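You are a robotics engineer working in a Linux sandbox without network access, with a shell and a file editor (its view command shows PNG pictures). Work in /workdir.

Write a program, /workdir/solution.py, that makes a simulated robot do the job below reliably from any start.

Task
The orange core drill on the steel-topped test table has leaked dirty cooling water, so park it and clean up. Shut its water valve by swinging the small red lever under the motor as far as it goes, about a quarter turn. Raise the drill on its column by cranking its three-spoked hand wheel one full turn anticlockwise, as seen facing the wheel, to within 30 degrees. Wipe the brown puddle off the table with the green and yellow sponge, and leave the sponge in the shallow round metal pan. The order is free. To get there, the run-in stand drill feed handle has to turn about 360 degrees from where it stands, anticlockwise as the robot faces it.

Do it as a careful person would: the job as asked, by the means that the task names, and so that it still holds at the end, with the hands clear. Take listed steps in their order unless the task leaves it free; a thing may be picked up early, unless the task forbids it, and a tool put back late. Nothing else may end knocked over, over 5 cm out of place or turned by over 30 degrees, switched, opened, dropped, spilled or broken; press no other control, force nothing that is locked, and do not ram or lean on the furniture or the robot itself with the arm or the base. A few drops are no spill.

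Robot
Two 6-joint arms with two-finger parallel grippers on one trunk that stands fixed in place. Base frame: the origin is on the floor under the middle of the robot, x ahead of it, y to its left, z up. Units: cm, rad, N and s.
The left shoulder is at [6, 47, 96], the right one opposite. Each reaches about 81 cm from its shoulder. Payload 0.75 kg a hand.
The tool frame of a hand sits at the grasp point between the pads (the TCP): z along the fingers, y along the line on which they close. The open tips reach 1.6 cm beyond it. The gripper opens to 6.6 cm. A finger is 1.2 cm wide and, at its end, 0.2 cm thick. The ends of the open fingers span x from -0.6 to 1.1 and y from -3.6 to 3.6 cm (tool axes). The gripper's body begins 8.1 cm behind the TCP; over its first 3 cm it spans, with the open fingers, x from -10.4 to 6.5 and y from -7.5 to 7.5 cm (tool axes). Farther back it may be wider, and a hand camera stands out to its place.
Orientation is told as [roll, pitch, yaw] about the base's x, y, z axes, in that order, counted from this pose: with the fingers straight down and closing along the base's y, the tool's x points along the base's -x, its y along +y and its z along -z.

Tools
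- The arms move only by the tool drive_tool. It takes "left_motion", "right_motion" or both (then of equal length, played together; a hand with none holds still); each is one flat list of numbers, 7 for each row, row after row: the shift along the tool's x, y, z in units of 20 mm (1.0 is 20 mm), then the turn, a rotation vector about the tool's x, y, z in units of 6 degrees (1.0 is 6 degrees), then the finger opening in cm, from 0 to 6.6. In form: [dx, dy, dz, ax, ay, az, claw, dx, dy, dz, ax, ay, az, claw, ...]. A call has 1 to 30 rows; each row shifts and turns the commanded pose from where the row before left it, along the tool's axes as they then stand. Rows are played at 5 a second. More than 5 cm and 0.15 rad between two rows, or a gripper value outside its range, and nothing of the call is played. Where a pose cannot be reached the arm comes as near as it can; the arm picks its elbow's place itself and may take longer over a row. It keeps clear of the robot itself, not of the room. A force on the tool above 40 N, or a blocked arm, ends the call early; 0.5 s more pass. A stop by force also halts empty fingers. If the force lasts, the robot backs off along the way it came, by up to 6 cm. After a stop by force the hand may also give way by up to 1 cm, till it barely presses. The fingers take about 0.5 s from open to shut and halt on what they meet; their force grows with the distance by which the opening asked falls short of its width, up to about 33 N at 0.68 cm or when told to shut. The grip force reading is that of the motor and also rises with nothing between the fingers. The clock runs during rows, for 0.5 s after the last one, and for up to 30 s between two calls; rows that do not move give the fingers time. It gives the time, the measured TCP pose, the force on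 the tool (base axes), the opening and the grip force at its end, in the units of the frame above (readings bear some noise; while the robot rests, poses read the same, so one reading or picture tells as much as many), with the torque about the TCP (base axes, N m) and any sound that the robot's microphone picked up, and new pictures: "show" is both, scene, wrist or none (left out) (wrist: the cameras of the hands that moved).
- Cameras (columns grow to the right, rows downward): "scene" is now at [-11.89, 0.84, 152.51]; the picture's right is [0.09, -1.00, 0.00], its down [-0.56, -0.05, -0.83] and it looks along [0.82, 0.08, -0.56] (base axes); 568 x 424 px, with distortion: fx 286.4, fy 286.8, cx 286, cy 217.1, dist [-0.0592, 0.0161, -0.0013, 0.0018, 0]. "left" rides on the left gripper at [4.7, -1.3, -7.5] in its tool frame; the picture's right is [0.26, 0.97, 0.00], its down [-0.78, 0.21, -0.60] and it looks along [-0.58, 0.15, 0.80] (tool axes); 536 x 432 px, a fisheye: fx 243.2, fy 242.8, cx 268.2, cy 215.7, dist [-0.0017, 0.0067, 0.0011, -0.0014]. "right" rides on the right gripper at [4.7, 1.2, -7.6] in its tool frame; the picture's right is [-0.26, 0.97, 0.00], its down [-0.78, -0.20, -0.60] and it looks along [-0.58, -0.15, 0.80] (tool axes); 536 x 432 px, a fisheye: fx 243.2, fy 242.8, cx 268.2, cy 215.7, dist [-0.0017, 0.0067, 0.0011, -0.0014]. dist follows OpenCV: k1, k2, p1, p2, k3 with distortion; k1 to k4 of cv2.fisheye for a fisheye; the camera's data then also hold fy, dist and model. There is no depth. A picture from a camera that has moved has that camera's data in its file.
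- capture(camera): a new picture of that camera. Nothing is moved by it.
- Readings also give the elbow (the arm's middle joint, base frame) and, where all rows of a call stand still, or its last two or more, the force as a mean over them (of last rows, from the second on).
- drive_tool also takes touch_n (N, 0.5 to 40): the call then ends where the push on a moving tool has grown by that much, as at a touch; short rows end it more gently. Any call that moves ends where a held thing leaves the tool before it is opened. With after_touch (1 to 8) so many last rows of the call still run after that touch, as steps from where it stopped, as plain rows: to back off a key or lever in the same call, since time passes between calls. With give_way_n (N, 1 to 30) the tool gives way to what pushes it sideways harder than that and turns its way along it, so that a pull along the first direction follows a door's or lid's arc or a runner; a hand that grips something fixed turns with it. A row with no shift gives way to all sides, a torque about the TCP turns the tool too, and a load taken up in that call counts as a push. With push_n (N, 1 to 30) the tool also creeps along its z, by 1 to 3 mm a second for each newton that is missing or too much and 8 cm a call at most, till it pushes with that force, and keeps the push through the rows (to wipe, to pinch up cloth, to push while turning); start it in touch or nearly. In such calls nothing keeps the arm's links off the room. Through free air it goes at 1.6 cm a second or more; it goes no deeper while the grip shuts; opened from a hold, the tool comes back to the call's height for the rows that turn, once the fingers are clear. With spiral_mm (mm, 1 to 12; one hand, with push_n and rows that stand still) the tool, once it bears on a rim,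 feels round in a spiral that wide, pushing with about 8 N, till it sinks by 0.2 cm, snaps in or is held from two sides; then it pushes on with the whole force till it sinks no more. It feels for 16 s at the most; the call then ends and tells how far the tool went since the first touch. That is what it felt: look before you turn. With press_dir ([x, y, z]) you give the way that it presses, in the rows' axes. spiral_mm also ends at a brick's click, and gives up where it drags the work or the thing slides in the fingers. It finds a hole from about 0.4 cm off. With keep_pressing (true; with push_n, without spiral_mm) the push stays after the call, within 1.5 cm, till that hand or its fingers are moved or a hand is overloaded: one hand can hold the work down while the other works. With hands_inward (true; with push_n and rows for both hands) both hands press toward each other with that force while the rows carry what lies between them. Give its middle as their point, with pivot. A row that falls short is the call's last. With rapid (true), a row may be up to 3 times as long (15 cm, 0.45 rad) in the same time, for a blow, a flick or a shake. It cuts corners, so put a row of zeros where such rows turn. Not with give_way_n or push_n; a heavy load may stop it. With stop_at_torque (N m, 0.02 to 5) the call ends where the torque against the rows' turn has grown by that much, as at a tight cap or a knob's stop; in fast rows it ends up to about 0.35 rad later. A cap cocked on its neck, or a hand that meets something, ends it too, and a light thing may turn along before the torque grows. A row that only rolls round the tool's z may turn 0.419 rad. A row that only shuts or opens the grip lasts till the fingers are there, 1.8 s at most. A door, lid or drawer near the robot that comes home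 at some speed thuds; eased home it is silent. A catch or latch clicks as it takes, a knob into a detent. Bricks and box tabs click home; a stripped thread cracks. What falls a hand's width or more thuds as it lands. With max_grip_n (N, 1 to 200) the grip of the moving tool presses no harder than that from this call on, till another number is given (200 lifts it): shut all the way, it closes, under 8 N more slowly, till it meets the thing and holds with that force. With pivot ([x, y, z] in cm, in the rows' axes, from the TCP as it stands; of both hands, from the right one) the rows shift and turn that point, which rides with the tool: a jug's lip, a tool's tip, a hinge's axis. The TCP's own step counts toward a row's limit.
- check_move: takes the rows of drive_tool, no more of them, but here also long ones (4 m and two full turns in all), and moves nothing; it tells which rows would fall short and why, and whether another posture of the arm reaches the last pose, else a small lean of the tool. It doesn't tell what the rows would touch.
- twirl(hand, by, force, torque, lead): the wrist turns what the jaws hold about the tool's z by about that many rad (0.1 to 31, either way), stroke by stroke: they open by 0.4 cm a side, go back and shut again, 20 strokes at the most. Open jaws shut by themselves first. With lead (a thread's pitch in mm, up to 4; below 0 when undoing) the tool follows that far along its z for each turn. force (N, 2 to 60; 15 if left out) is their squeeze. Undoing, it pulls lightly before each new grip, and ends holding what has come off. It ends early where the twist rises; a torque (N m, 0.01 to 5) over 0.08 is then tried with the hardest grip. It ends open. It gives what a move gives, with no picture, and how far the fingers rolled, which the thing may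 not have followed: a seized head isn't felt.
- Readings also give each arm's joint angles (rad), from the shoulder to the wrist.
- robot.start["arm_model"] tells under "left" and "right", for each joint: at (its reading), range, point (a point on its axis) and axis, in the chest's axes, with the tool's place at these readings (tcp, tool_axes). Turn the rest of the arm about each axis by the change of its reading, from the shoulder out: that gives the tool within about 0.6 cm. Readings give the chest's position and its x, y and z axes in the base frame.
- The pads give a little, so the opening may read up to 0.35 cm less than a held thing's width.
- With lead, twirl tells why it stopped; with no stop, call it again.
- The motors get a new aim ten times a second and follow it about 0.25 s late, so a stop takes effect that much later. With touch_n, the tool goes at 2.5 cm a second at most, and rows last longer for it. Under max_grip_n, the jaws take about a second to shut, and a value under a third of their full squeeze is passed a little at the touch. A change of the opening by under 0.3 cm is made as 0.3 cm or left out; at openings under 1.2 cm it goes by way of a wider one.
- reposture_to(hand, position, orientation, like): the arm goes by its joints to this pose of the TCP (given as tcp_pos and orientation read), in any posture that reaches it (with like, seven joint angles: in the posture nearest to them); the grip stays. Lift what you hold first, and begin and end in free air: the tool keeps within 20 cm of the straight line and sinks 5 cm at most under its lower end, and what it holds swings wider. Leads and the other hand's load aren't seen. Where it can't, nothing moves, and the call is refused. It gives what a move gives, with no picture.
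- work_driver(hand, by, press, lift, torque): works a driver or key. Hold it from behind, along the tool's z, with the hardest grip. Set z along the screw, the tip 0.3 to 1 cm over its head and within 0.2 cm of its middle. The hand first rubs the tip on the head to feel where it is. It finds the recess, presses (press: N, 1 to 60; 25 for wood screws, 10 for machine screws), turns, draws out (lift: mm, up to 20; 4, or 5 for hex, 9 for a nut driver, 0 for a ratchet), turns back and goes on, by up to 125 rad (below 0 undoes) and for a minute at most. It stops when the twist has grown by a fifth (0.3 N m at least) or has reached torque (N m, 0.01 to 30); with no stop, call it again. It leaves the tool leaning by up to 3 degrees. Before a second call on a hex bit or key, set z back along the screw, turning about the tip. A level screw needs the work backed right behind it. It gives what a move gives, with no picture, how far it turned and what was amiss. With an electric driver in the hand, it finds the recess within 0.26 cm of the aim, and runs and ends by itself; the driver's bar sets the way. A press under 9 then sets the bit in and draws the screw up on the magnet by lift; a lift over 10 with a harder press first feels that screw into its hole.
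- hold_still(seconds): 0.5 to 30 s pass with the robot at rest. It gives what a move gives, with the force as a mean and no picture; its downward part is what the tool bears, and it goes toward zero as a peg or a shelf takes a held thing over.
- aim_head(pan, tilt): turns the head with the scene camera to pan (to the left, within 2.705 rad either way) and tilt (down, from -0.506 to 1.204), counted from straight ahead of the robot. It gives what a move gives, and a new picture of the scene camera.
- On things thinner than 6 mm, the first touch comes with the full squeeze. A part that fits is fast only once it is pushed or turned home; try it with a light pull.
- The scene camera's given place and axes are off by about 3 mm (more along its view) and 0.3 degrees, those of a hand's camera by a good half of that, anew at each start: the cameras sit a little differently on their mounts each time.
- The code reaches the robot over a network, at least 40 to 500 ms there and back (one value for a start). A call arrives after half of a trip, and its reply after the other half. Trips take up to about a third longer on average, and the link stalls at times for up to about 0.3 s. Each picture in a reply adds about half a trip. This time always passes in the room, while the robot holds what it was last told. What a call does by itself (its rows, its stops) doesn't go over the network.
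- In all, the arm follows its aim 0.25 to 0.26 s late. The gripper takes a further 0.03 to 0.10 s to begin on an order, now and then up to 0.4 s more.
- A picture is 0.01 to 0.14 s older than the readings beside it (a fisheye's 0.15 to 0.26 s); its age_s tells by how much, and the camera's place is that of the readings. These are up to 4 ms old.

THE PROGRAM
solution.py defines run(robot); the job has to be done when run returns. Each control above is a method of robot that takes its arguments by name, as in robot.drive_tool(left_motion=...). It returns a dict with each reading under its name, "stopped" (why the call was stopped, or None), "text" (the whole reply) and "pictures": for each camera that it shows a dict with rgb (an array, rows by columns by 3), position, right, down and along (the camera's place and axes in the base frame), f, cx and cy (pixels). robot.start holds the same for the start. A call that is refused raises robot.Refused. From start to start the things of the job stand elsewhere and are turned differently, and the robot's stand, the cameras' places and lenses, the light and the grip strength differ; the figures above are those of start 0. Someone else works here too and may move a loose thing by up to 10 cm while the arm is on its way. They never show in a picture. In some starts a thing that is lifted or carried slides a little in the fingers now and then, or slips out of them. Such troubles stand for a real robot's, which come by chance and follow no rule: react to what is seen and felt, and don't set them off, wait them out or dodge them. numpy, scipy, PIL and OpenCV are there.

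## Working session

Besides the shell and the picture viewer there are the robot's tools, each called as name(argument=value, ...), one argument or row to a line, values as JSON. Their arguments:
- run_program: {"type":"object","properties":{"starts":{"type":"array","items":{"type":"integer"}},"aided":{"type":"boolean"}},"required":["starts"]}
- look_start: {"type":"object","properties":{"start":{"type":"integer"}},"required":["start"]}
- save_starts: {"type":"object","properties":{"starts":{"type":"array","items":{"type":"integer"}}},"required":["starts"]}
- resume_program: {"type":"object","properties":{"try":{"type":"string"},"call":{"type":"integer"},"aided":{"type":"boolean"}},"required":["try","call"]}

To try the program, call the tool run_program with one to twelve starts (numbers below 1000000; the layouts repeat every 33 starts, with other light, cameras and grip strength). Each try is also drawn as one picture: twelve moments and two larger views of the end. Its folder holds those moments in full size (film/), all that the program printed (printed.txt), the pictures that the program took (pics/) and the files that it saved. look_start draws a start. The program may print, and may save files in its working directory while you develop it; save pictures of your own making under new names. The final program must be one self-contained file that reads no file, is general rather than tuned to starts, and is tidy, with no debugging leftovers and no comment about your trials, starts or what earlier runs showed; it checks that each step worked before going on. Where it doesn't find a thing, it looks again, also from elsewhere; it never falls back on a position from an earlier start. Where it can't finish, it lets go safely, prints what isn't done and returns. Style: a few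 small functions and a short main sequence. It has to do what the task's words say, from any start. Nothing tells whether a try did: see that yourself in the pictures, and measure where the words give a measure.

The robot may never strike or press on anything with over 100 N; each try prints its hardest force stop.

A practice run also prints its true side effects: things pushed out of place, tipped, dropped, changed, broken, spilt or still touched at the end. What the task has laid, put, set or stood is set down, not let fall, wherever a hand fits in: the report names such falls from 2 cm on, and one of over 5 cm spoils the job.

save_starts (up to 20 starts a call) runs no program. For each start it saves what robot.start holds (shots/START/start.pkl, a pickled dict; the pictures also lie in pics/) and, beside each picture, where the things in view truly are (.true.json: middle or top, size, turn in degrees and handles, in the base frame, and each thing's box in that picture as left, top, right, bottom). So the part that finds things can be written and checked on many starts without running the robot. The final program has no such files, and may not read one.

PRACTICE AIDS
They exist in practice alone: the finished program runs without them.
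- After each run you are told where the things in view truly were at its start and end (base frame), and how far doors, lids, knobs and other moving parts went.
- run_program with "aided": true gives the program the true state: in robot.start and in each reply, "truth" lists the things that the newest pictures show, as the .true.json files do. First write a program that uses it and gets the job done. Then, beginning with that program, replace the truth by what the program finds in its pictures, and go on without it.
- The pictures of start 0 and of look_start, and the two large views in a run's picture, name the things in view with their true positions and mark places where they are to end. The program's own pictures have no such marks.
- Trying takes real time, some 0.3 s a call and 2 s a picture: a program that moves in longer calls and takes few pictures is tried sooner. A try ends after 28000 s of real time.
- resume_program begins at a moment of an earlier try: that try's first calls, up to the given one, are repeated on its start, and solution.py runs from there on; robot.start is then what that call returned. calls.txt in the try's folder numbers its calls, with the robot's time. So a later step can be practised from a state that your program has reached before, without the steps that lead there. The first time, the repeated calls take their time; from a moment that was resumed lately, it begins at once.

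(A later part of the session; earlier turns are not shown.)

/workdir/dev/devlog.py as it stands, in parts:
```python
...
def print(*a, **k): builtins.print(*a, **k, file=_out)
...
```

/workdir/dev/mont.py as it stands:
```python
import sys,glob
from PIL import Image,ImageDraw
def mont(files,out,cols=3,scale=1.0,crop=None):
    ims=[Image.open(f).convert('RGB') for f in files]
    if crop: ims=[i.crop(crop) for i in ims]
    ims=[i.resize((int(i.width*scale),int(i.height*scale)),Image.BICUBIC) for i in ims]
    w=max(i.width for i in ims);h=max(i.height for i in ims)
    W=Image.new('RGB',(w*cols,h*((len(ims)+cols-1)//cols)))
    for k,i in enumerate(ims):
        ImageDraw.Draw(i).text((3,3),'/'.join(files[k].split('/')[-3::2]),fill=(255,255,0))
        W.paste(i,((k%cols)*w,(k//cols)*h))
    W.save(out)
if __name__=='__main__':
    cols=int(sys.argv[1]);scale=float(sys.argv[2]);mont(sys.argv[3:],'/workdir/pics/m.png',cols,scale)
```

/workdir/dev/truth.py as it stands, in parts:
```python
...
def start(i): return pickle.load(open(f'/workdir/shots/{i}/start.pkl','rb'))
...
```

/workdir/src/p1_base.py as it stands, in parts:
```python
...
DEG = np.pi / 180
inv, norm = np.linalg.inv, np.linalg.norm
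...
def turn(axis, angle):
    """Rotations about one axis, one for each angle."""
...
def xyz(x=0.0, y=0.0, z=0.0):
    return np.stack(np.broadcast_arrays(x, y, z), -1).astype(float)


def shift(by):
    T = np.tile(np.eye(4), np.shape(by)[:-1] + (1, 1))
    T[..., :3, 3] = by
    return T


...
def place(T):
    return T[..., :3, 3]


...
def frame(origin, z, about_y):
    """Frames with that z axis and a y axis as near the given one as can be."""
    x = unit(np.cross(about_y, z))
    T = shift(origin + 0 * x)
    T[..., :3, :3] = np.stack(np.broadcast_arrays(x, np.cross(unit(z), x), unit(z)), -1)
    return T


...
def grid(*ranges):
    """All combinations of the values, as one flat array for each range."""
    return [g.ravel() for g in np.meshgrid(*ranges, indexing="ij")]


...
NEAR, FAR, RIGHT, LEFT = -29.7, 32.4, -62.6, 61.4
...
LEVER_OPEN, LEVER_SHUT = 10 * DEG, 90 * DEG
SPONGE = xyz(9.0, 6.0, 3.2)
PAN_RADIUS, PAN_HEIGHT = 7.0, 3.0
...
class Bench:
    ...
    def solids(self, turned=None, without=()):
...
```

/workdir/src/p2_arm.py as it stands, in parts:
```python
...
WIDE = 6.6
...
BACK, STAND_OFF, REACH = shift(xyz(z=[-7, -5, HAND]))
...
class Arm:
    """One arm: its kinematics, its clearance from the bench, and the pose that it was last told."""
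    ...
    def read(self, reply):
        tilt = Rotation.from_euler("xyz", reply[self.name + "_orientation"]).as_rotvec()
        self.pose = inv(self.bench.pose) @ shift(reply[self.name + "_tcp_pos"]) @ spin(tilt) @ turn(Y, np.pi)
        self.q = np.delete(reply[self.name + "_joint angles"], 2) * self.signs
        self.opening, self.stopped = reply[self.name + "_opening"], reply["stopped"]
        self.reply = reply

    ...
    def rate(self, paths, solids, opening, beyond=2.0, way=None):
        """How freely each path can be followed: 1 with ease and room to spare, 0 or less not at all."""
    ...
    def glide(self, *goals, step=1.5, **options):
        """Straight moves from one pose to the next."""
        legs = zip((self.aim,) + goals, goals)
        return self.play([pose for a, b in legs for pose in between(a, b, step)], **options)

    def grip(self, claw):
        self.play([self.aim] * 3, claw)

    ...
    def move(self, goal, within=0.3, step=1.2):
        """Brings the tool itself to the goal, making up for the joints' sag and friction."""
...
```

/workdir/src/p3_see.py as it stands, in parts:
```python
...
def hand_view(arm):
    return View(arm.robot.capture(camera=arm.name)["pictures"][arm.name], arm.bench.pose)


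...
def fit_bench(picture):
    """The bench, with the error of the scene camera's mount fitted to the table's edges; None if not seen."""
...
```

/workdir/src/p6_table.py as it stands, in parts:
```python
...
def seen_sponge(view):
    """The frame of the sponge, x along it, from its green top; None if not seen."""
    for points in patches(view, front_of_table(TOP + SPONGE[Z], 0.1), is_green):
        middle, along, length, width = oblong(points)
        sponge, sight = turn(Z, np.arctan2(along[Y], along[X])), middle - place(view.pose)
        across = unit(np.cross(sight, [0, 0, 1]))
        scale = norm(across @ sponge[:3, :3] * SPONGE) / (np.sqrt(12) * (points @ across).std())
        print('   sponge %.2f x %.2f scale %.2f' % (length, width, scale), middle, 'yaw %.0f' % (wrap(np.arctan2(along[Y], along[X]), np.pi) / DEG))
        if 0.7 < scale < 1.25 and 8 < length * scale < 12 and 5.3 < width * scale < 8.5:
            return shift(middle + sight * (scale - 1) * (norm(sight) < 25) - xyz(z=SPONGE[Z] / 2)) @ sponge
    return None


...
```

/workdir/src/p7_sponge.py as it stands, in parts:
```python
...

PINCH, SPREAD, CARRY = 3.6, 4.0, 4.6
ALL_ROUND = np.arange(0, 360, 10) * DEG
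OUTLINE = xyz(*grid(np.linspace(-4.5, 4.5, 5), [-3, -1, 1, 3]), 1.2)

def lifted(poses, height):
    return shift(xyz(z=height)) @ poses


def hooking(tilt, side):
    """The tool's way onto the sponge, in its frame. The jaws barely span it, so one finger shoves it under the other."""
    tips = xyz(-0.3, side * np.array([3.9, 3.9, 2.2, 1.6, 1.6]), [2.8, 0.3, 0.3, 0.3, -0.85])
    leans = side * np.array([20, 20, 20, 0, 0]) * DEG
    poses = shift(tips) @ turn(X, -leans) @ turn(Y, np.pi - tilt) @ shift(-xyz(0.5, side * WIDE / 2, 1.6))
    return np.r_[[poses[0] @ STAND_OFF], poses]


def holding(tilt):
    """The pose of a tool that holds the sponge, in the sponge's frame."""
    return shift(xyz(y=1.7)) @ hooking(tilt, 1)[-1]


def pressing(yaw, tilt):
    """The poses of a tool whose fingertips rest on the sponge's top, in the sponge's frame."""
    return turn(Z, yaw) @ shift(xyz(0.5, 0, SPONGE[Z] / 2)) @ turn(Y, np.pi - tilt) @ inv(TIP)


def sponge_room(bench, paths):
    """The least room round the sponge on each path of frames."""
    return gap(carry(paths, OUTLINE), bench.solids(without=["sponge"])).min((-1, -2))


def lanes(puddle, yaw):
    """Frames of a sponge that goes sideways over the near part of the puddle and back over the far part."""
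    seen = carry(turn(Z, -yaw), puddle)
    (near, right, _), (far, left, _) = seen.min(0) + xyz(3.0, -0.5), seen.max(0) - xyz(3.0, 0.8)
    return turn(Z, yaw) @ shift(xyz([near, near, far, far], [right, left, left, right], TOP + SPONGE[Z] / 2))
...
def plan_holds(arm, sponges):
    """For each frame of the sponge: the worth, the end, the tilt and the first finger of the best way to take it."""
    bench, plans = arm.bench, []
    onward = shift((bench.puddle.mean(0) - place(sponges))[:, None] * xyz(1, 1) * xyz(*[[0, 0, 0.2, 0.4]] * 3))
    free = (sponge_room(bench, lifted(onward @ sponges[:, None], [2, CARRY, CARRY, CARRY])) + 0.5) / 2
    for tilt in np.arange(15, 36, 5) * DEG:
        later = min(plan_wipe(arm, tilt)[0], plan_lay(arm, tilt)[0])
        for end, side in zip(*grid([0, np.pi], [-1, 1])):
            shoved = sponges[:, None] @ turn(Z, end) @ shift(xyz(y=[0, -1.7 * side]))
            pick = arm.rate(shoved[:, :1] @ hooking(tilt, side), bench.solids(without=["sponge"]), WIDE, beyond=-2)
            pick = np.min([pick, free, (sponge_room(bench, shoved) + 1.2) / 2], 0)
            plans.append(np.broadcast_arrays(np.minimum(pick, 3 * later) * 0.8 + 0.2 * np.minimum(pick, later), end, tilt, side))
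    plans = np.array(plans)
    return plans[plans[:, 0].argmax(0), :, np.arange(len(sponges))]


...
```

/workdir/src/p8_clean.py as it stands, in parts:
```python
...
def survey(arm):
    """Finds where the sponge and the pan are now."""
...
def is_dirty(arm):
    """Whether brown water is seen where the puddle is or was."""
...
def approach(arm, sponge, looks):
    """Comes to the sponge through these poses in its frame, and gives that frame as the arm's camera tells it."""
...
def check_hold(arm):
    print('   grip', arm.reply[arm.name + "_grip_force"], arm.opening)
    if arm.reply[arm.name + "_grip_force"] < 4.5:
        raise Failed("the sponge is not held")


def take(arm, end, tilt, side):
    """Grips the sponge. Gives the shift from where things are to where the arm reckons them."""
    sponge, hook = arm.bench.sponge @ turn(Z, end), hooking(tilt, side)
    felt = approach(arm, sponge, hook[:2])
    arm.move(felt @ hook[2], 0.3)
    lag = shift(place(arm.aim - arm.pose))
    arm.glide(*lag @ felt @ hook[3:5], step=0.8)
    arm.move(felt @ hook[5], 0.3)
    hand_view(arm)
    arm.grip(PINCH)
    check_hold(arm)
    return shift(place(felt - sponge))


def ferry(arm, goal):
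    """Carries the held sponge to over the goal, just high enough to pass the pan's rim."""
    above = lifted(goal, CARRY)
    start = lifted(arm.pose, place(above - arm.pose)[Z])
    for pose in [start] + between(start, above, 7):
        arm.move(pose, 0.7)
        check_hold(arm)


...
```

```bash
cd /workdir; cat runs/024_start12/log.txt runs/024_start29/log.txt | grep -v " view \|move<" | cut -c1-110 | paste -sd'\n' | awk '/corner/{printf " %s\n",$3;next} /^ *[0-9.]+ l  /{printf "%s",$0;next} {print}'
```

```text
   sponge 10.63 x 6.43 scale 0.91 [-7.7 52.4 75.2] yaw -14
   pan [-22.7  52.6  72. ] match 0.46 rival 0.19
   stains [(2646, array([-15.,  39.]))]
  4.5 l travel<approach    n13 [-13.5  54.2  87.3] lag [-0.  -0.3 -0.1] F [-10   4   2] op 6.6 [-18  27  92   
   sponge 10.75 x 6.70 scale 0.90 [-7.4 50.7 75.2] yaw -14
   step [-1.2 -1.3  1.7] -2.374096885163958e-05
   sponge 10.90 x 6.75 scale 0.89 [-7.4 50.6 75.2] yaw -15
   step [ 0.1 -0.2 -0.1] -1.2188770618896632
   sponge 10.82 x 6.72 scale 0.89 [-7.8 50.8 75.2] yaw -14
   step [-0.3  0.1 -0.3] 1.2188620757220905
   sponge 11.14 x 6.77 scale 0.88 [-7.7 50.7 75.2] yaw -15
   step [ 0.1 -0.1 -0.1] -0.7073056703072543
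 13.7 l move               n4 [-12.9  48.8  81. ] lag [ 0.  -0.3  1.8] F [18 -7 -7] op 6.6 [-24  37  88   8  3
 14.5 l move               n1 [-13.   48.9  81.4] lag [ 0.2 -0.4  1.8] F [19 -9 -6] op 6.6 [-24  36  88   8  3
   sponge 11.26 x 6.91 scale 0.86 [-7.4 50.8 75.2] yaw -14
 16.4 l move               n6 [-11.4  54.7  81.4] lag [ 0.2 -0.1  1.8] F [19 -6 -5] op 6.6 [-17  36  90   2  3
   sponge 11.11 x 6.68 scale 0.89 [-7.5 50.9 75.2] yaw -14
felt [-9.  50.8 74.7]
 18.1 l grip               n3 [-11.5  54.7  81.4] lag [ 0.3 -0.2  1.8] F [13 -5 -6] op 0.0 [-17  35  90   1  2
 20.5 l move               n9 [-11.6  45.4  81.3] lag [-0.  -0.3  0.1] F [-17   9   3] op 0.0 [-27  41  80  10
 21.3 l move               n1 [-11.7  45.1  81. ] lag [-0.4  0.  -0.3] F [ 5 -3  4] op 0.0 [-28  41  81  10  3
 22.0 l move               n1 [-12.   45.3  80.5] lag [-0.3  0.1 -0.3] F [-3  2  4] op 0.0 [-28  41  81  10  3
 23.2 l move               n3 [-12.1  45.5  77.3] lag [-0.3  0.1 -0.4] F [ 6 -3  5] op 0.0 [-27  45  81  11  3
 24.0 l                    n1 [-12.3  45.6  76.6] lag [-0.1  0.  -0.1] F [-5  2  5] op 0.0 [-27  45  81  11  3 74.80
 24.8 l                    n1 [-12.3  45.6  76.3] lag [-0.1  0.  -0.2] F [-3  1  6] op 0.0 [-27  46  81  11  3 74.53
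 25.5 l                    n1 [-12.3  45.6  75.7] lag [-0.1 -0.   0.1] F [-10   6   5] op 0.0 [-27  46  81  11 73.91
 26.3 l                    n1 [-12.3  45.7  75.4] lag [-0.1 -0.1  0. ] F [-7  3  5] op 0.0 [-27  47  81  11  2 73.63
 27.1 l                    n1 [-12.3  45.7  75.3] lag [-0.1 -0.  -0.1] F [-3  1  6] op 0.0 [-27  47  81  12  2 73.46
 27.9 l                    n1 [-12.3  45.6  74.9] lag [-0.1 -0.  -0.1] F [0 0 4] op 0.0 [-27  47  81  12  28 - 73.10
 28.6 l                    n1 [-12.3  45.6  74.6] lag [-0.1 -0.  -0.2] F [-1  1  5] op 0.0 [-27  48  81  12  2 72.78
 29.4 l                    n1 [-12.3  45.6  74.4] lag [-0.1 -0.  -0.3] F [-3  1  8] op 0.0 [-27  48  81  12  2 72.55
 30.2 l                    n1 [-12.3  45.6  74.3] lag [-0.1 -0.  -0.6] F [-14   6  13] op 0.0 [-27  48  81  12 72.53
 30.9 l                    n1 [-12.3  45.6  74.3] lag [-0.1 -0.  -0.9] F [-20   9  20] op 0.0 [-27  48  81  12 72.51
 32.1 l                    n1 [-12.2  45.7  74.3] lag [-0.2 -0.1 -1.3] F [-17   7   7] op 0.0 [-27  48  81  12 72.54
 32.9 l                    n1 [-12.   45.6  74.4] lag [-0.2  0.1 -0.4] F [ 6 -2  3] op 0.0 [-27  48  81  12  2 72.63
 33.6 l                    n1 [-12.   45.6  74.5] lag [-0.2  0.2 -0.8] F [-3  2  6] op 0.0 [-27  48  81  12  2 72.64
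 34.4 l                    n1 [-12.   45.5  74.4] lag [-0.2  0.2 -1.1] F [-13   7  10] op 0.0 [-27  48  81  12 72.55
 36.6 l move               n8 [-12.1  45.5  80.5] lag [ 0.5 -0.3  1.8] F [ 3 -1 -8] op 0.0 [-27  41  81  10  3
 38.4 l move               n6 [-11.2  51.2  80. ] lag [0.2 0.2 1.1] F [20 -9 -6] op 0.0 [-21  39  87   5  29  
 39.3 l move               n1 [-11.3  51.5  79.9] lag [0.2 0.1 0.8] F [ 3 -2 -5] op 0.0 [-21  39  87   5  29 -
 40.2 l                    n1 [-11.4  51.6  79.9] lag [0.3 0.1 0.5] F [-6  2 -2] op 0.0 [-20  39  87   5  30   78.07
 41.0 l                    n1 [-11.3  51.6  80. ] lag [0.1 0.1 0.2] F [ 1  0 -1] op 0.0 [-20  39  87   5  29   78.14
 41.9 l                    n1 [-11.1  51.5  80. ] lag [-0.   0.1 -0.2] F [0 0 2] op 0.0 [-20  39  87   5  29 - 78.24
 42.8 l                    n1 [-11.   51.5  80.1] lag [-0.1  0.1 -0.6] F [-2  1  3] op 0.0 [-20  39  87   5  2 78.29
 43.7 l                    n1 [-10.8  51.5  80.1] lag [-0.3  0.2 -0.9] F [-2  1  5] op 0.0 [-20  39  87   5  2 78.29
 44.6 l                    n1 [-10.8  51.5  79.7] lag [-0.3  0.2 -0.8] F [-2  1  6] op 0.0 [-20  39  87   5  2 77.91
 45.5 l                    n1 [-10.8  51.5  79.4] lag [-0.3  0.2 -0.8] F [-3  1  5] op 0.0 [-20  40  87   6  2 77.61
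 46.3 l                    n1 [-10.8  51.5  79.1] lag [-0.3  0.2 -0.8] F [-2  1  5] op 0.0 [-20  40  87   6  2 77.28
 47.2 l                    n1 [-10.8  51.4  79. ] lag [-0.3  0.2 -1. ] F [ 3 -1  4] op 0.0 [-20  40  87   6  2 77.22
 48.1 l                    n1 [-10.8  51.4  78.7] lag [-0.3  0.2 -0.9] F [ 2 -1  5] op 0.0 [-20  41  87   6  2 76.86
   sponge 10.18 x 6.46 scale 0.96 [-7.9 51.1 75.2] yaw -21
   pan [-22.9  52.8  72. ] match 0.36 rival 0.19
   stains [(2604, array([-15.,  40.]))]
  5.0 l travel<approach    n14 [-12.8  53.   87.5] lag [ 0.4 -0.2  0.1] F [-20   6   1] op 6.6 [-12  36  74  -
   sponge 9.76 x 6.39 scale 0.95 [-7.7 50.9 75.2] yaw -22
   step [-0.5 -0.   0.9] -0.7638967552048362
   sponge 9.78 x 6.40 scale 0.94 [-7.7 50.9 75.2] yaw -22
   step [ 0.1 -0.1 -0.1] -1.2967575365090896e-05
   sponge 9.69 x 6.38 scale 0.95 [-7.9 50.8 75.2] yaw -22
   step [-0.1 -0.1 -0.2] 1.6393536404222022e-05
   sponge 9.76 x 6.37 scale 0.95 [-7.9 50.8 75.2] yaw -22
   step [ 0.  -0.1 -0.1] -7.132453514943323e-06
 16.0 l move               n4 [-12.1  49.1  80.3] lag [ 0.5 -0.3  2.4] F [24 -7 -8] op 6.6 [-16  45  72  -3  4
 16.9 l move               n1 [-12.   49.1  81.1] lag [ 0.5 -0.3  2.4] F [25 -7 -6] op 6.6 [-16  44  73  -3  4
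   sponge 10.00 x 6.55 scale 0.93 [-7.6 50.7 75.2] yaw -22
 19.1 l move               n6 [-9.3 54.6 81.7] lag [ 0.1 -0.   0.2] F [-23   4   2] op 6.6 [-10  46  68  -6  4
 20.1 l move               n1 [-9.5 54.6 81.4] lag [-0.1  0.   0. ] F [ 7 -1  4] op 6.6 [-10  46  68  -6  46  
   sponge 9.60 x 6.15 scale 0.96 [-8.  51.  75.2] yaw -21
felt [-8.3 50.9 74.1]
 22.2 l grip               n3 [-9.4 54.5 81.3] lag [-0.1  0.1  0.1] F [ 7 -1  4] op 0.0 [-10  46  68  -6  46  
 24.6 l move               n8 [-12.1  46.1  80.1] lag [ 0.1 -0.3 -0. ] F [-11   5   4] op 0.0 [-19  47  69  -1
 25.9 l move               n3 [-11.8  45.7  76.6] lag [ 0.2 -0.3  0.1] F [-21   7   5] op 0.0 [-20  51  68  -1
 26.8 l                    n1 [-11.7  45.6  76.3] lag [ 0.2 -0.2  0. ] F [-15   7   5] op 0.0 [-20  52  68  -1 74.56
 27.7 l                    n1 [-11.8  45.6  75.9] lag [ 0.2 -0.2  0.1] F [-20   8   5] op 0.0 [-20  52  68  -1 74.15
 28.6 l                    n1 [-11.7  45.6  75.5] lag [ 0.2 -0.2  0.2] F [-20   8   6] op 0.0 [-20  53  67  -1 73.75
 29.4 l                    n1 [-11.8  45.5  75.2] lag [ 0.2 -0.1  0.2] F [-20   8   6] op 0.0 [-20  53  67  -1 73.36
 30.4 l                    n1 [-11.7  45.5  74.8] lag [ 0.1 -0.1  0.2] F [-20   7   6] op 0.0 [-20  54  67  -1 73.03
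 31.3 l                    n1 [-11.6  45.5  74.7] lag [ 0.  -0.1 -0. ] F [-12   4   6] op 0.0 [-20  54  67  -1 72.89
 32.2 l                    n1 [-11.6  45.5  74.3] lag [ 0. -0. -0.] F [-10   4   6] op 0.0 [-20  54  67  -1  3 72.52
 33.1 l                    n1 [-11.6  45.5  74. ] lag [ 0.1 -0.1 -0. ] F [-14   4   6] op 0.0 [-20  55  67  -1 72.18
 34.0 l                    n1 [-11.6  45.5  73.8] lag [ 0.  -0.1 -0.2] F [-14   5  10] op 0.0 [-20  55  67  -1 72.04
 34.9 l                    n1 [-11.5  45.4  73.8] lag [-0.1 -0.  -0.6] F [-8  3 12] op 0.0 [-20  55  67  -1  3 72.04
 35.8 l                    n1 [-11.5  45.4  73.8] lag [-0.1 -0.  -0.9] F [-22   8  17] op 0.0 [-20  55  67  -1 72.02
 36.8 l                    n1 [-11.5  45.4  73.8] lag [-0.1 -0.  -1.3] F [-28  11  21] op 0.0 [-20  55  67  -1 72.01
 37.9 l                    n1 [-11.5  45.3  73.9] lag [-0.1  0.1 -1.7] F [-7  1  0] op 0.0 [-20  55  67  -1  3 72.08
 38.8 l                    n1 [-11.5  45.3  73.9] lag [-0.  -0.  -0.4] F [-19   6   4] op 0.0 [-20  55  67  -1 72.09
 40.9 l move               n7 [-11.7  45.9  80. ] lag [ 0.2 -0.1  1.5] F [22 -7 -8] op 0.0 [-19  48  68  -1  4
 42.8 l move               n6 [-10.2  51.8  79.7] lag [-0.  -0.1 -0.3] F [-1  1  2] op 0.0 [-13  47  69  -5  4
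 43.7 l move               n1 [-10.   51.8  79.8] lag [-0.  -0.4 -0.7] F [-22   6   4] op 0.0 [-13  48  69  -5
 44.6 l move               n1 [-10.1  51.3  79.2] lag [-0.1 -0.2 -0.6] F [-23   6   2] op 0.0 [-13  49  68  -4
 45.8 l                    n1 [-10.1  51.3  79. ] lag [-0.  -0.1 -0.7] F [-13   4   5] op 0.0 [-14  49  68  -4 77.23
 47.0 l                    n1 [-10.1  51.3  78.8] lag [-0.  -0.1 -0.8] F [-16   4   4] op 0.0 [-14  49  68  -4 76.97
 48.1 l                    n1 [-10.1  51.3  78.5] lag [-0.1 -0.2 -0.8] F [-12   3   4] op 0.0 [-14  49  68  -4 76.68
 49.3 l                    n1 [-10.1  51.2  78. ] lag [-0.  -0.1 -0.6] F [-16   5   5] op 0.0 [-14  50  68  -4 76.26
 50.5 l                    n1 [-10.   51.2  77.9] lag [-0.2 -0.1 -0.8] F [-6  2  6] op 0.0 [-14  50  68  -4  4 76.12
 51.8 l                    n1 [-10.   51.2  77.5] lag [-0.1 -0.1 -0.7] F [-17   3   4] op 0.0 [-14  50  68  -4 75.75
 53.0 l                    n1 [-10.   51.2  77.3] lag [-0.2 -0.1 -0.8] F [-11   3   4] op 0.0 [-14  51  68  -4 75.55
 54.2 l                    n1 [-10.   51.2  77.2] lag [-0.2 -0.1 -1. ] F [-6  1  6] op 0.0 [-14  51  68  -4  4 75.36
 55.4 l                    n1 [-10.   51.2  76.9] lag [-0.2 -0.1 -1. ] F [-12   3   5] op 0.0 [-14  51  68  -4 75.09
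 56.6 l                    n1 [-9.9 51.2 76.7] lag [-0.3 -0.  -1.1] F [-5  2  7] op 0.0 [-14  51  68  -4  41   74.94
```

```bash
cd /workdir; python3 - <<'EOF'
import re
def sub(f,a,b):
    s=open(f).read(); assert a in s,(f,a); open(f,'w').write(s.replace(a,b))
sub('src/p1_base.py','SPONGE = xyz(9.0, 6.0, 3.2)','SPONGE = xyz(9.4, 6.35, 3.2)')
sub('src/p6_table.py','8 < length * scale < 12 and 5.3 < width * scale < 8.5','8.4 < length * scale < 12.5 and 5.6 < width * scale < 9')
s=open('src/p7_sponge.py').read()
a=s.index('def hooking');b=s.index('def pressing')
s=s[:a]+'''def holding(tilt):
    """The pose of a tool that holds the sponge by its sides, in the sponge's frame."""
    return shift(xyz(-0.5, 0, -0.95)) @ turn(Y, np.pi - tilt) @ inv(CORNER)


def hooking(tilt, side):
    """Poses in the sponge's frame: one finger comes down beside it while the other stays above, then both are down."""
    finger = shift(xyz(y=side * 3.4))
    tips = shift(xyz(-0.5, side * 4.0, [2.6, 0.5, -0.95])) @ turn(X, -side * np.array([17, 17, 0]) * DEG)
    poses = tips @ turn(Y, np.pi - tilt) @ inv(CORNER @ finger)
    return np.r_[[poses[0] @ STAND_OFF], poses]


def sweeping(arm, sponges):
    """How far a turn of the waist by one radian carries a sponge along its own y axis."""
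    return (np.cross([0, 0, 1], place(sponges) - place(arm.shoulder)) * sponges[..., :3, Y]).sum(-1)


'''+s[b:]
s=s.replace('PINCH, SPREAD, CARRY = 3.6, 4.0, 4.6','PINCH, SPREAD, CARRY, SHOVE = 3.6, 4.0, 4.6, 1.9\nCORNER = shift(xyz(0.85, 0, 1.6))')
s=s.replace('OUTLINE = xyz(*grid(np.linspace(-4.5, 4.5, 5), [-3, -1, 1, 3]), 1.2)','OUTLINE = xyz(*grid(np.linspace(-4.6, 4.6, 5), np.linspace(-3.1, 3.1, 4)), 1.2)')
s=s.replace('''shift(xyz(y=[0, -1.7 * side]))
            pick = arm.rate(shoved[:, :1] @ hooking(tilt, side), bench.solids(without=["sponge"]), WIDE, beyond=-2)
            pick = np.min([pick, free, (sponge_room(bench, shoved) + 1.2) / 2], 0)''','''shift(xyz(y=side * np.array([0, 0, 0, -SHOVE])))
            pick = arm.rate(shoved @ hooking(tilt, side), bench.solids(without=["sponge"]), WIDE, beyond=-2)
            pick = np.min([pick, free, square, (sponge_room(bench, shoved) + 1.5) / 2], 0)
            pick -= 0.1 * np.maximum(place(shoved)[:, -1, Y] - (LEFT - 3), 0)''')
s=s.replace('''    for tilt in np.arange(15, 36, 5) * DEG:''','''    square = 3 * np.abs(sweeping(arm, sponges)) / norm(place(sponges - arm.shoulder)[:, :2], axis=1) - 1.6
    for tilt in np.arange(15, 36, 5) * DEG:''')
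open('src/p7_sponge.py','w').write(s)
s=open('src/p8_clean.py').read()
a=s.index('def take');b=s.index('def ferry')
s=s[:a]+'''def take(arm, end, tilt, side):
    """Grips the sponge. The jaws barely span it, so the lower finger first shoves it out from under the other.

    Gives the shift from where things are to where the arm reckons them."""
    sponge, hook = arm.bench.sponge @ turn(Z, end), hooking(tilt, side)
    felt = approach(arm, sponge, hook[:2])
    arm.move(felt @ hook[2], 0.25)
    hand_view(arm)
    first, whole = arm.shoulder @ turn(Z, -side * SHOVE * np.array([0.7, 1]) / sweeping(arm, felt)) @ inv(arm.shoulder)
    aim = arm.aim
    arm.glide(first @ aim, step=0.4)
    hand_view(arm)
    arm.glide(lifted(whole @ aim, -1.4), step=0.4)
    hand_view(arm)
    arm.move(whole @ felt @ hook[3], 0.3)
    hand_view(arm)
    arm.grip(PINCH)
    check_hold(arm)
    return shift(place(felt - sponge))


'''+s[b:]
open('src/p8_clean.py','w').write(s)
EOF
cat > dev/e15.py <<'EOF'
def run(robot):
    bench=fit_bench(robot.start['pictures']['scene'])
    arms=[Arm(robot,bench,n) for n in('left','right')]
    arm=min(arms,key=lambda a:norm(place(a.shoulder)[:2]-[-15,50]))
    survey(arm);is_dirty(arm)
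    w,*hold=plan_holds(arm,bench.sponge[None])[0]
    print(w,np.array(hold)/[DEG,DEG,1])
    take(arm,*hold)
    arm.move(lifted(arm.pose,2),0.7)
    hand_view(arm)
EOF
python3 dev/mk.py e15.py
```

```text
(no output)
```

run_program(
  starts=[12,13,0,27],
  aided=true,
)

```text
start 12: the program crashed; ended at 17 s after 19 calls; force stops 0; side effects: sponge tipped; sponge was laid on the spill, not wiped over it; picture: runs/025_start12/film.png
truly, at the start (base frame, cm): run-in stand drill water valve middle [68.3, -32.5, 92.1], turned to 80.0 degrees (shut 0.0, open 80.0); run-in stand drill feed handle middle [61.2, -24.2, 108.5], turned to 0.1 degrees (shut 0.0, open 360.0); sponge middle [61.5, 28.3, 73.6]; drip pan middle [46.5, 28.0, 73.5], turned -90.0 degrees; run-in stand drill carriage middle [70.0, -31.3, 110.5], slid to -0.0 (shut 0.0, open 26.0)
truly, at the end (base frame, cm): run-in stand drill water valve middle [68.3, -32.5, 92.1], turned to 80.0 degrees (shut 0.0, open 80.0); run-in stand drill feed handle middle [61.2, -24.2, 108.5], turned to 0.1 degrees (shut 0.0, open 360.0); sponge middle [61.8, 28.9, 75.3]; drip pan middle [46.5, 28.0, 73.5], turned -90.0 degrees; run-in stand power switch middle [68.8, 27.9, 77.8], turned to -0.0 degrees (shut 0.0, open 90.0); run-in stand volts dial middle [68.8, 16.2, 77.8], turned to 0.0 degrees (shut 0.0, open 180.0); run-in stand drill plug middle [74.8, 4.0, 86.0], turned -90.0 degrees; core bit middle [59.8, 20.2, 34.0], turned -101.0 degrees; run-in stand drill carriage middle [70.0, -31.3, 110.5], slid to -0.0 (shut 0.0, open 26.0); core bit middle [60.0, 7.3, 34.0], turned -58.0 degrees
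truly, parts that move: run-in stand drill water valve turns from 0 (shut) to 80 (open) degrees: 80 at the start, 80 to 80 on the way, 80 at the end; run-in stand drill feed handle turns from 0 (shut) to 360 (open) degrees: 0.1 at the start, 0.1 to 0.1 on the way, 0.1 at the end; run-in stand drill carriage slides from 0 (shut) to 260 (open) mm: -0 at the start, -0 to -0 on the way, -0 at the end; run-in stand power switch turns from 0 (shut) to 90 (open) degrees: 0 at the start, 0 to 0 on the way, -0 at the end; run-in stand volts dial turns from 0 (shut) to 180 (open) degrees: 0 at the start, 0 to 0 on the way, 0 at the end
Traceback (most recent call last):
  File "solution.py", line 1035, in run
    take(arm,*hold)
    ~~~~^^^^^^^^^^^
  File "solution.py", line 901, in take
    check_hold(arm)
    ~~~~~~~~~~^^^^^
  File "solution.py", line 881, in check_hold
    raise Failed("the sponge is not held")
<run_path>.Failed: the sponge is not held

start 13: the program ran to its end; ended at 20 s after 20 calls; force stops 0; side effects: sponge is still touched; sponge was laid on the spill, not wiped over it; picture: runs/025_start13/film.png
truly, at the start (base frame, cm): run-in stand drill water valve middle [68.3, -32.5, 92.1], turned to 80.0 degrees (shut 0.0, open 80.0); run-in stand drill feed handle middle [61.2, -24.2, 108.5], turned to 0.1 degrees (shut 0.0, open 360.0); sponge middle [61.6, 28.7, 73.6]; drip pan middle [46.5, 28.0, 73.5], turned -90.0 degrees; run-in stand drill carriage middle [70.0, -31.3, 110.5], slid to -0.0 (shut 0.0, open 26.0)
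truly, at the end (base frame, cm): run-in stand drill water valve middle [68.3, -32.5, 92.1], turned to 80.0 degrees (shut 0.0, open 80.0); run-in stand drill feed handle middle [61.2, -24.2, 108.5], turned to 0.1 degrees (shut 0.0, open 360.0); sponge middle [62.8, 29.5, 75.4]; drip pan middle [46.5, 28.0, 73.5], turned -90.0 degrees; run-in stand power switch middle [68.8, 27.9, 77.8], turned to -0.0 degrees (shut 0.0, open 90.0); run-in stand volts dial middle [68.8, 16.2, 77.8], turned to 0.0 degrees (shut 0.0, open 180.0); run-in stand drill plug middle [74.8, 4.0, 86.0], turned -90.0 degrees; core bit middle [59.8, 20.2, 34.0], turned -101.0 degrees; run-in stand drill carriage middle [70.0, -31.3, 110.5], slid to -0.0 (shut 0.0, open 26.0)
truly, parts that move: run-in stand drill water valve turns from 0 (shut) to 80 (open) degrees: 80 at the start, 80 to 80 on the way, 80 at the end; run-in stand drill feed handle turns from 0 (shut) to 360 (open) degrees: 0.1 at the start, 0.1 to 0.1 on the way, 0.1 at the end; run-in stand drill carriage slides from 0 (shut) to 260 (open) mm: -0 at the start, -0 to -0 on the way, -0 at the end; run-in stand power switch turns from 0 (shut) to 90 (open) degrees: 0 at the start, 0 to 0 on the way, -0 at the end; run-in stand volts dial turns from 0 (shut) to 180 (open) degrees: 0 at the start, 0 to 0 on the way, 0 at the end

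start 0: the program ran to its end; ended at 23 s after 23 calls; force stops 0; side effects: sponge is still touched; sponge was laid on the spill, not wiped over it; picture: runs/025_start0/film.png
truly, at the start (base frame, cm): run-in stand drill water valve middle [73.3, -32.5, 92.1], turned to 80.0 degrees (shut 0.0, open 80.0); run-in stand drill feed handle middle [66.2, -24.2, 108.5], turned to 0.1 degrees (shut 0.0, open 360.0); sponge middle [65.9, 25.9, 73.6]; drip pan middle [51.5, 28.0, 73.5], turned -90.0 degrees
truly, at the end (base frame, cm): run-in stand drill water valve middle [73.3, -32.5, 92.1], turned to 80.0 degrees (shut 0.0, open 80.0); run-in stand drill feed handle middle [66.2, -24.2, 108.5], turned to 0.1 degrees (shut 0.0, open 360.0); sponge middle [66.5, 24.5, 75.8]; drip pan middle [51.5, 28.0, 73.5], turned -90.0 degrees; run-in stand power switch middle [73.8, 27.9, 77.8], turned to 0.0 degrees (shut 0.0, open 90.0); run-in stand volts dial middle [73.8, 16.2, 77.8], turned to 0.0 degrees (shut 0.0, open 180.0); run-in stand drill plug middle [79.8, 4.0, 86.0], turned -90.0 degrees; core bit middle [64.8, 20.2, 34.0], turned -101.0 degrees; core bit middle [65.0, 7.3, 34.0], turned -58.0 degrees
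truly, parts that move: run-in stand drill water valve turns from 0 (shut) to 80 (open) degrees: 80 at the start, 80 to 80 on the way, 80 at the end; run-in stand drill feed handle turns from 0 (shut) to 360 (open) degrees: 0.1 at the start, 0.1 to 0.1 on the way, 0.1 at the end; run-in stand power switch turns from 0 (shut) to 90 (open) degrees: 0 at the start, 0 to 0 on the way, 0 at the end; run-in stand volts dial turns from 0 (shut) to 180 (open) degrees: 0 at the start, 0 to 0 on the way, 0 at the end

start 27: the program crashed; ended at 19 s after 20 calls; force stops 0; side effects: sponge tipped; sponge was laid on the spill, not wiped over it; picture: runs/025_start27/film.png
truly, at the start (base frame, cm): run-in stand drill water valve middle [73.3, -32.5, 92.1], turned to 80.0 degrees (shut 0.0, open 80.0); run-in stand drill feed handle middle [66.2, -24.2, 108.5], turned to 0.1 degrees (shut 0.0, open 360.0); sponge middle [65.5, 32.5, 73.6]; drip pan middle [51.5, 28.0, 73.5], turned -90.0 degrees
truly, at the end (base frame, cm): run-in stand drill water valve middle [73.3, -32.5, 92.1], turned to 80.0 degrees (shut 0.0, open 80.0); run-in stand drill feed handle middle [66.2, -24.2, 108.5], turned to 0.1 degrees (shut 0.0, open 360.0); sponge middle [66.2, 34.5, 75.3]; drip pan middle [51.5, 28.0, 73.5], turned -90.0 degrees; run-in stand power switch middle [73.8, 27.9, 77.8], turned to 0.0 degrees (shut 0.0, open 90.0); run-in stand volts dial middle [73.8, 16.2, 77.8], turned to 0.0 degrees (shut 0.0, open 180.0); run-in stand drill plug middle [79.8, 4.0, 86.0], turned -90.0 degrees; core bit middle [64.8, 20.2, 34.0], turned -101.0 degrees; core bit middle [80.9, 20.1, 34.0], turned -98.0 degrees
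truly, parts that move: run-in stand drill water valve turns from 0 (shut) to 80 (open) degrees: 80 at the start, 80 to 80 on the way, 80 at the end; run-in stand drill feed handle turns from 0 (shut) to 360 (open) degrees: 0.1 at the start, 0.1 to 0.1 on the way, 0.1 at the end; run-in stand power switch turns from 0 (shut) to 90 (open) degrees: 0 at the start, 0 to 0 on the way, 0 at the end; run-in stand volts dial turns from 0 (shut) to 180 (open) degrees: 0 at the start, 0 to 0 on the way, 0 at the end
Traceback (most recent call last):
  File "solution.py", line 1035, in run
    take(arm,*hold)
    ~~~~^^^^^^^^^^^
  File "solution.py", line 901, in take
    check_hold(arm)
    ~~~~~~~~~~^^^^^
  File "solution.py", line 881, in check_hold
    raise Failed("the sponge is not held")
<run_path>.Failed: the sponge is not held
```

```bash
cd /workdir; for s in 12 13 0 27; do cat runs/025_start$s/log.txt | grep -v " view \|travel\|stains\|pan \|<approach" | cut -c1-150; done; python3 dev/mont.py 5 0.5 $(for s in 12 13 0 27; do ls runs/025_start$s/pics/*left.png | tail -5; done)
```

```text
   sponge 10.64 x 6.46 scale 0.95 [-7.6 52.4 75.2] yaw -14
0.43718889676822836 [180.  25.  -1.]
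   sponge 10.43 x 6.54 scale 0.96 [-8.1 50.1 75.2] yaw -14
   step [-0.9 -2.4  0.5] -5.237209273801497e-06
   sponge 10.36 x 6.55 scale 0.95 [-8.1 50.1 75.2] yaw -14
   step [-0.1 -0.1 -0. ] 2.413704195212261e-06
  9.2 l move<take          n2 [-9.  48.6 77.9] lag [-0.3 -0.2 -0.3] F [ 6 -3  4] op 6.6 [-29  49  74  35  40 -34] sp [-8.7 51.7 73.6] -15 
 10.0 l move<take          n1 [-9.3 48.7 77.4] lag [-0.5 -0.1 -0.3] F [ 4 -1  3] op 6.6 [-29  49  74  35  40 -34] sp [-8.7 51.7 73.6] -15 
 11.4 l take               n4 [-9.  49.7 77.2] lag [-0.3  0.1 -0.1] F [ 3 -2  4] op 6.6 [-28  49  74  34  40 -33] sp [-8.7 51.7 73.6] -15 
 12.9 l take               n4 [-9.2 50.3 75.7] lag [ 0.1  0.1 -0. ] F [-16   7   7] op 6.6 [-27  51  74  35  39 -34] sp [-8.7 52.1 73.6] -17 
 15.2 l move<take          n8 [-8.3 51.5 74.6] lag [ 0.3 -0.2  1.9] F [12 -6 -6] op 6.6 [-20  50  77   8  29 -13] sp [-8.4 52.7 75.3] 3 
 16.0 l move<take          n1 [-8.5 51.5 74.8] lag [ 0.2 -0.3  2.1] F [20 -8 -9] op 6.6 [-20  49  78   7  28 -13] sp [-8.4 52.7 75.3] 3 
 17.4 l grip<take          n3 [-8.5 51.4 74.8] lag [ 0.3 -0.3  2.1] F [ 15  -6 -10] op 3.6 [-20  49  78   7  28 -13] sp [-8.5 52.3 75.3] -2 
   grip 0.0 3.6
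   sponge 9.59 x 7.23 scale 1.00 [-7.5 52.9 75.2] yaw -58
0.48562295424940094 [180.  25.  -1.]
   sponge 8.76 x 6.05 scale 1.06 [-9.5 52.7 75.2] yaw -58
   step [-1.6 -0.5 -0.7] 0.12374982698310372
   sponge 8.46 x 5.80 scale 1.09 [-9.6 52.6 75.2] yaw -58
   step [ 0.2 -0.2  0. ] -0.4658072228239174
  8.9 l move<take          n2 [-10.   51.8  76.3] lag [ 0.2 -0.3  0.2] F [-15   4   7] op 6.6 [-18  44  87 -12  20  54] sp [-8.7 52.8 73.6] -58 
  9.7 l move<take          n1 [-9.9 51.8 76.3] lag [-0.1 -0.3 -0. ] F [-6  2  5] op 6.6 [-18  44  87 -12  19  54] sp [-8.7 52.8 73.6] -58 
 10.6 l move<take          n1 [-10.2  51.8  76.1] lag [-0.1 -0.3  0. ] F [-12   4   4] op 6.6 [-18  44  87 -12  20  54] sp [-8.7 52.8 73.6] -58 
 12.4 l take               n5 [-9.8 53.  76.1] lag [0.1 0.2 0. ] F [-5  1  5] op 6.6 [-17  44  87 -12  21  54] sp [-8.6 52.9 73.6] -60 
 14.0 l take               n4 [-9.7 53.8 74.8] lag [ 0.2  0.1 -0.1] F [-14   2   8] op 6.6 [-16  46  87 -13  20  55] sp [-8.2 53.1 73.8] -60 
 16.4 l move<take          n8 [-8.6 54.5 73.8] lag [ 0.1 -0.   0.2] F [-20   2   6] op 6.6 [-11  53  73 -29  39  65] sp [-7.5 53.5 73.6] -58 
 18.8 l grip<take          n3 [-8.6 54.5 73.8] lag [ 0.1 -0.1  0.2] F [-4  1  1] op 3.7 [-11  53  73 -29  39  65] sp [-7.4 53.6 73.7] -56 STOP 3 : the
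   grip 8.0 3.74
 20.2 l move               n4 [-8.6 54.5 75.9] lag [ 0.5 -0.   1.6] F [ 21  -3 -10] op 3.7 [-11  50  74 -28  41  64] sp [-7.5 53.6 75.4] -58 
   sponge 10.54 x 6.46 scale 0.98 [-8.3 50.3 75.2] yaw 12
0.3630720675541723 [180.  30.   1.]
   sponge 9.66 x 6.34 scale 1.01 [-9.2 49.5 75.2] yaw 12
   step [-0.8 -0.8 -0.1] 0.3264709831667946
   sponge 9.44 x 6.26 scale 1.01 [-9.3 49.5 75.2] yaw 12
   step [-0.1  0.  -0. ] -3.7900467668494908e-06
  9.1 l move<take          n2 [-9.9 50.5 77. ] lag [ 0.2 -0.4  0. ] F [-11   5   6] op 6.6 [-20  50  76   8  20 -43] sp [-9.1 49.5 73.6] 12 
  9.9 l move<take          n1 [-9.9 50.6 76.6] lag [ 0.2 -0.4  0.1] F [-20   8   5] op 6.6 [-20  50  76   8  21 -43] sp [-9.1 49.5 73.6] 12 
 11.5 l take               n4 [-10.4  49.2  76.5] lag [ 0.1 -0.4  0.2] F [-20   8   5] op 6.6 [-21  50  75   9  21 -44] sp [-9.  48.8 73.6] 19 
 13.2 l take               n4 [-10.5  48.7  75.5] lag [-0.  -0.6 -0.1] F [-18   9   8] op 6.6 [-22  52  75  10  20 -45] sp [-8.9 48.6 73.6] 18 
 15.6 l move<take          n8 [-10.2  47.9  74.8] lag [-0.2 -0.4 -0.4] F [-20  13   8] op 6.6 [-27  57  63  29  38 -56] sp [-8.7 48.2 73.7] 16 
 16.4 l move<take          n1 [-10.8  47.9  73.8] lag [ 0.  -0.4  0.1] F [-22  12   6] op 6.6 [-27  58  62  27  39 -55] sp [-8.9 48.2 73.6] 15 
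 17.5 l move<take          n2 [-10.8  48.   73.8] lag [ 0.5 -0.6  2.2] F [ 23 -11  -9] op 6.6 [-27  58  63  29  39 -56] sp [-8.8 48.3 73.6] 14 
 18.3 l move<take          n1 [-10.8  47.9  74. ] lag [ 0.7 -0.5  2.6] F [ 24 -13 -11] op 6.6 [-27  58  63  29  38 -56] sp [-8.7 48.2 73.6] 14 
 19.2 l move<take          n1 [-10.6  47.9  74.3] lag [ 0.7 -0.5  2.7] F [ 21 -11 -10] op 6.6 [-27  58  63  30  38 -56] sp [-8.5 48.2 73.8] 14 
 21.3 l grip<take          n3 [-10.6  47.9  74.3] lag [ 0.7 -0.6  2.6] F [ 2 -2 -1] op 3.8 [-27  58  64  30  37 -57] sp [-8.4 48.2 73.8] 15 STOP 3 : t
   grip 7.8 3.82
 22.9 l move               n4 [-10.6  47.9  76.3] lag [ 0.3 -0.2  1.7] F [ 23 -11 -10] op 3.8 [-27  55  64  30  39 -56] sp [-8.4 48.1 75.9] 15 
   sponge 9.67 x 6.95 scale 0.97 [-9.1 56.9 75.2] yaw -55
0.3857585292299802 [180.  35.  -1.]
   sponge 8.25 x 5.82 scale 1.12 [-11.1  57.2  75.2] yaw -62
   step [-0.9 -0.6 -1.3] -6.6912674078729975
   sponge 7.59 x 5.52 scale 1.18 [-10.9  57.1  75.2] yaw -62
   step [ 0.3 -0.2  0.3] -0.5422022907895871
 10.0 l move<take          n2 [-11.2  55.9  75.8] lag [0.4 0.3 0. ] F [-14   2   8] op 6.6 [ -9  49  83 -53  23 104] sp [-9.6 57.2 73.6] -52 
 11.0 l move<take          n1 [-11.1  56.2  75.8] lag [0.3 0.3 0.1] F [-14   2   7] op 6.6 [ -9  49  82 -52  23 103] sp [-9.6 57.2 73.6] -52 
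 12.7 l take               n5 [-10.6  58.1  75.8] lag [0.2 0.3 0. ] F [-13   1   6] op 6.6 [ -7  49  82 -52  23 103] sp [-9.  57.9 73.6] -66 
 14.3 l take               n5 [-10.2  58.8  74.8] lag [ 0.1  0.4 -0.4] F [-13   0   9] op 6.6 [ -6  50  81 -54  23 106] sp [-8.6 58.3 73.6] -66 
 16.6 l move<take          n8 [-9.7 59.3 73.5] lag [0.  0.2 0. ] F [-20   0   7] op 6.6 [ -3  58  65 -43  44  86] sp [-9.5 58.7 75.3] -59 
 17.4 l move<take          n1 [-9.8 59.4 73.4] lag [-0.1  0.1  0. ] F [-16   2   5] op 6.6 [ -3  59  65 -43  45  85] sp [-9.7 58.6 75.3] -59 
 18.9 l grip<take          n3 [-9.9 59.3 73.4] lag [-0.   0.2  0. ] F [-16   1   6] op 3.6 [ -3  59  65 -43  45  85] sp [-8.9 59.2 75.3] -62 
   grip 0.2 3.6
```

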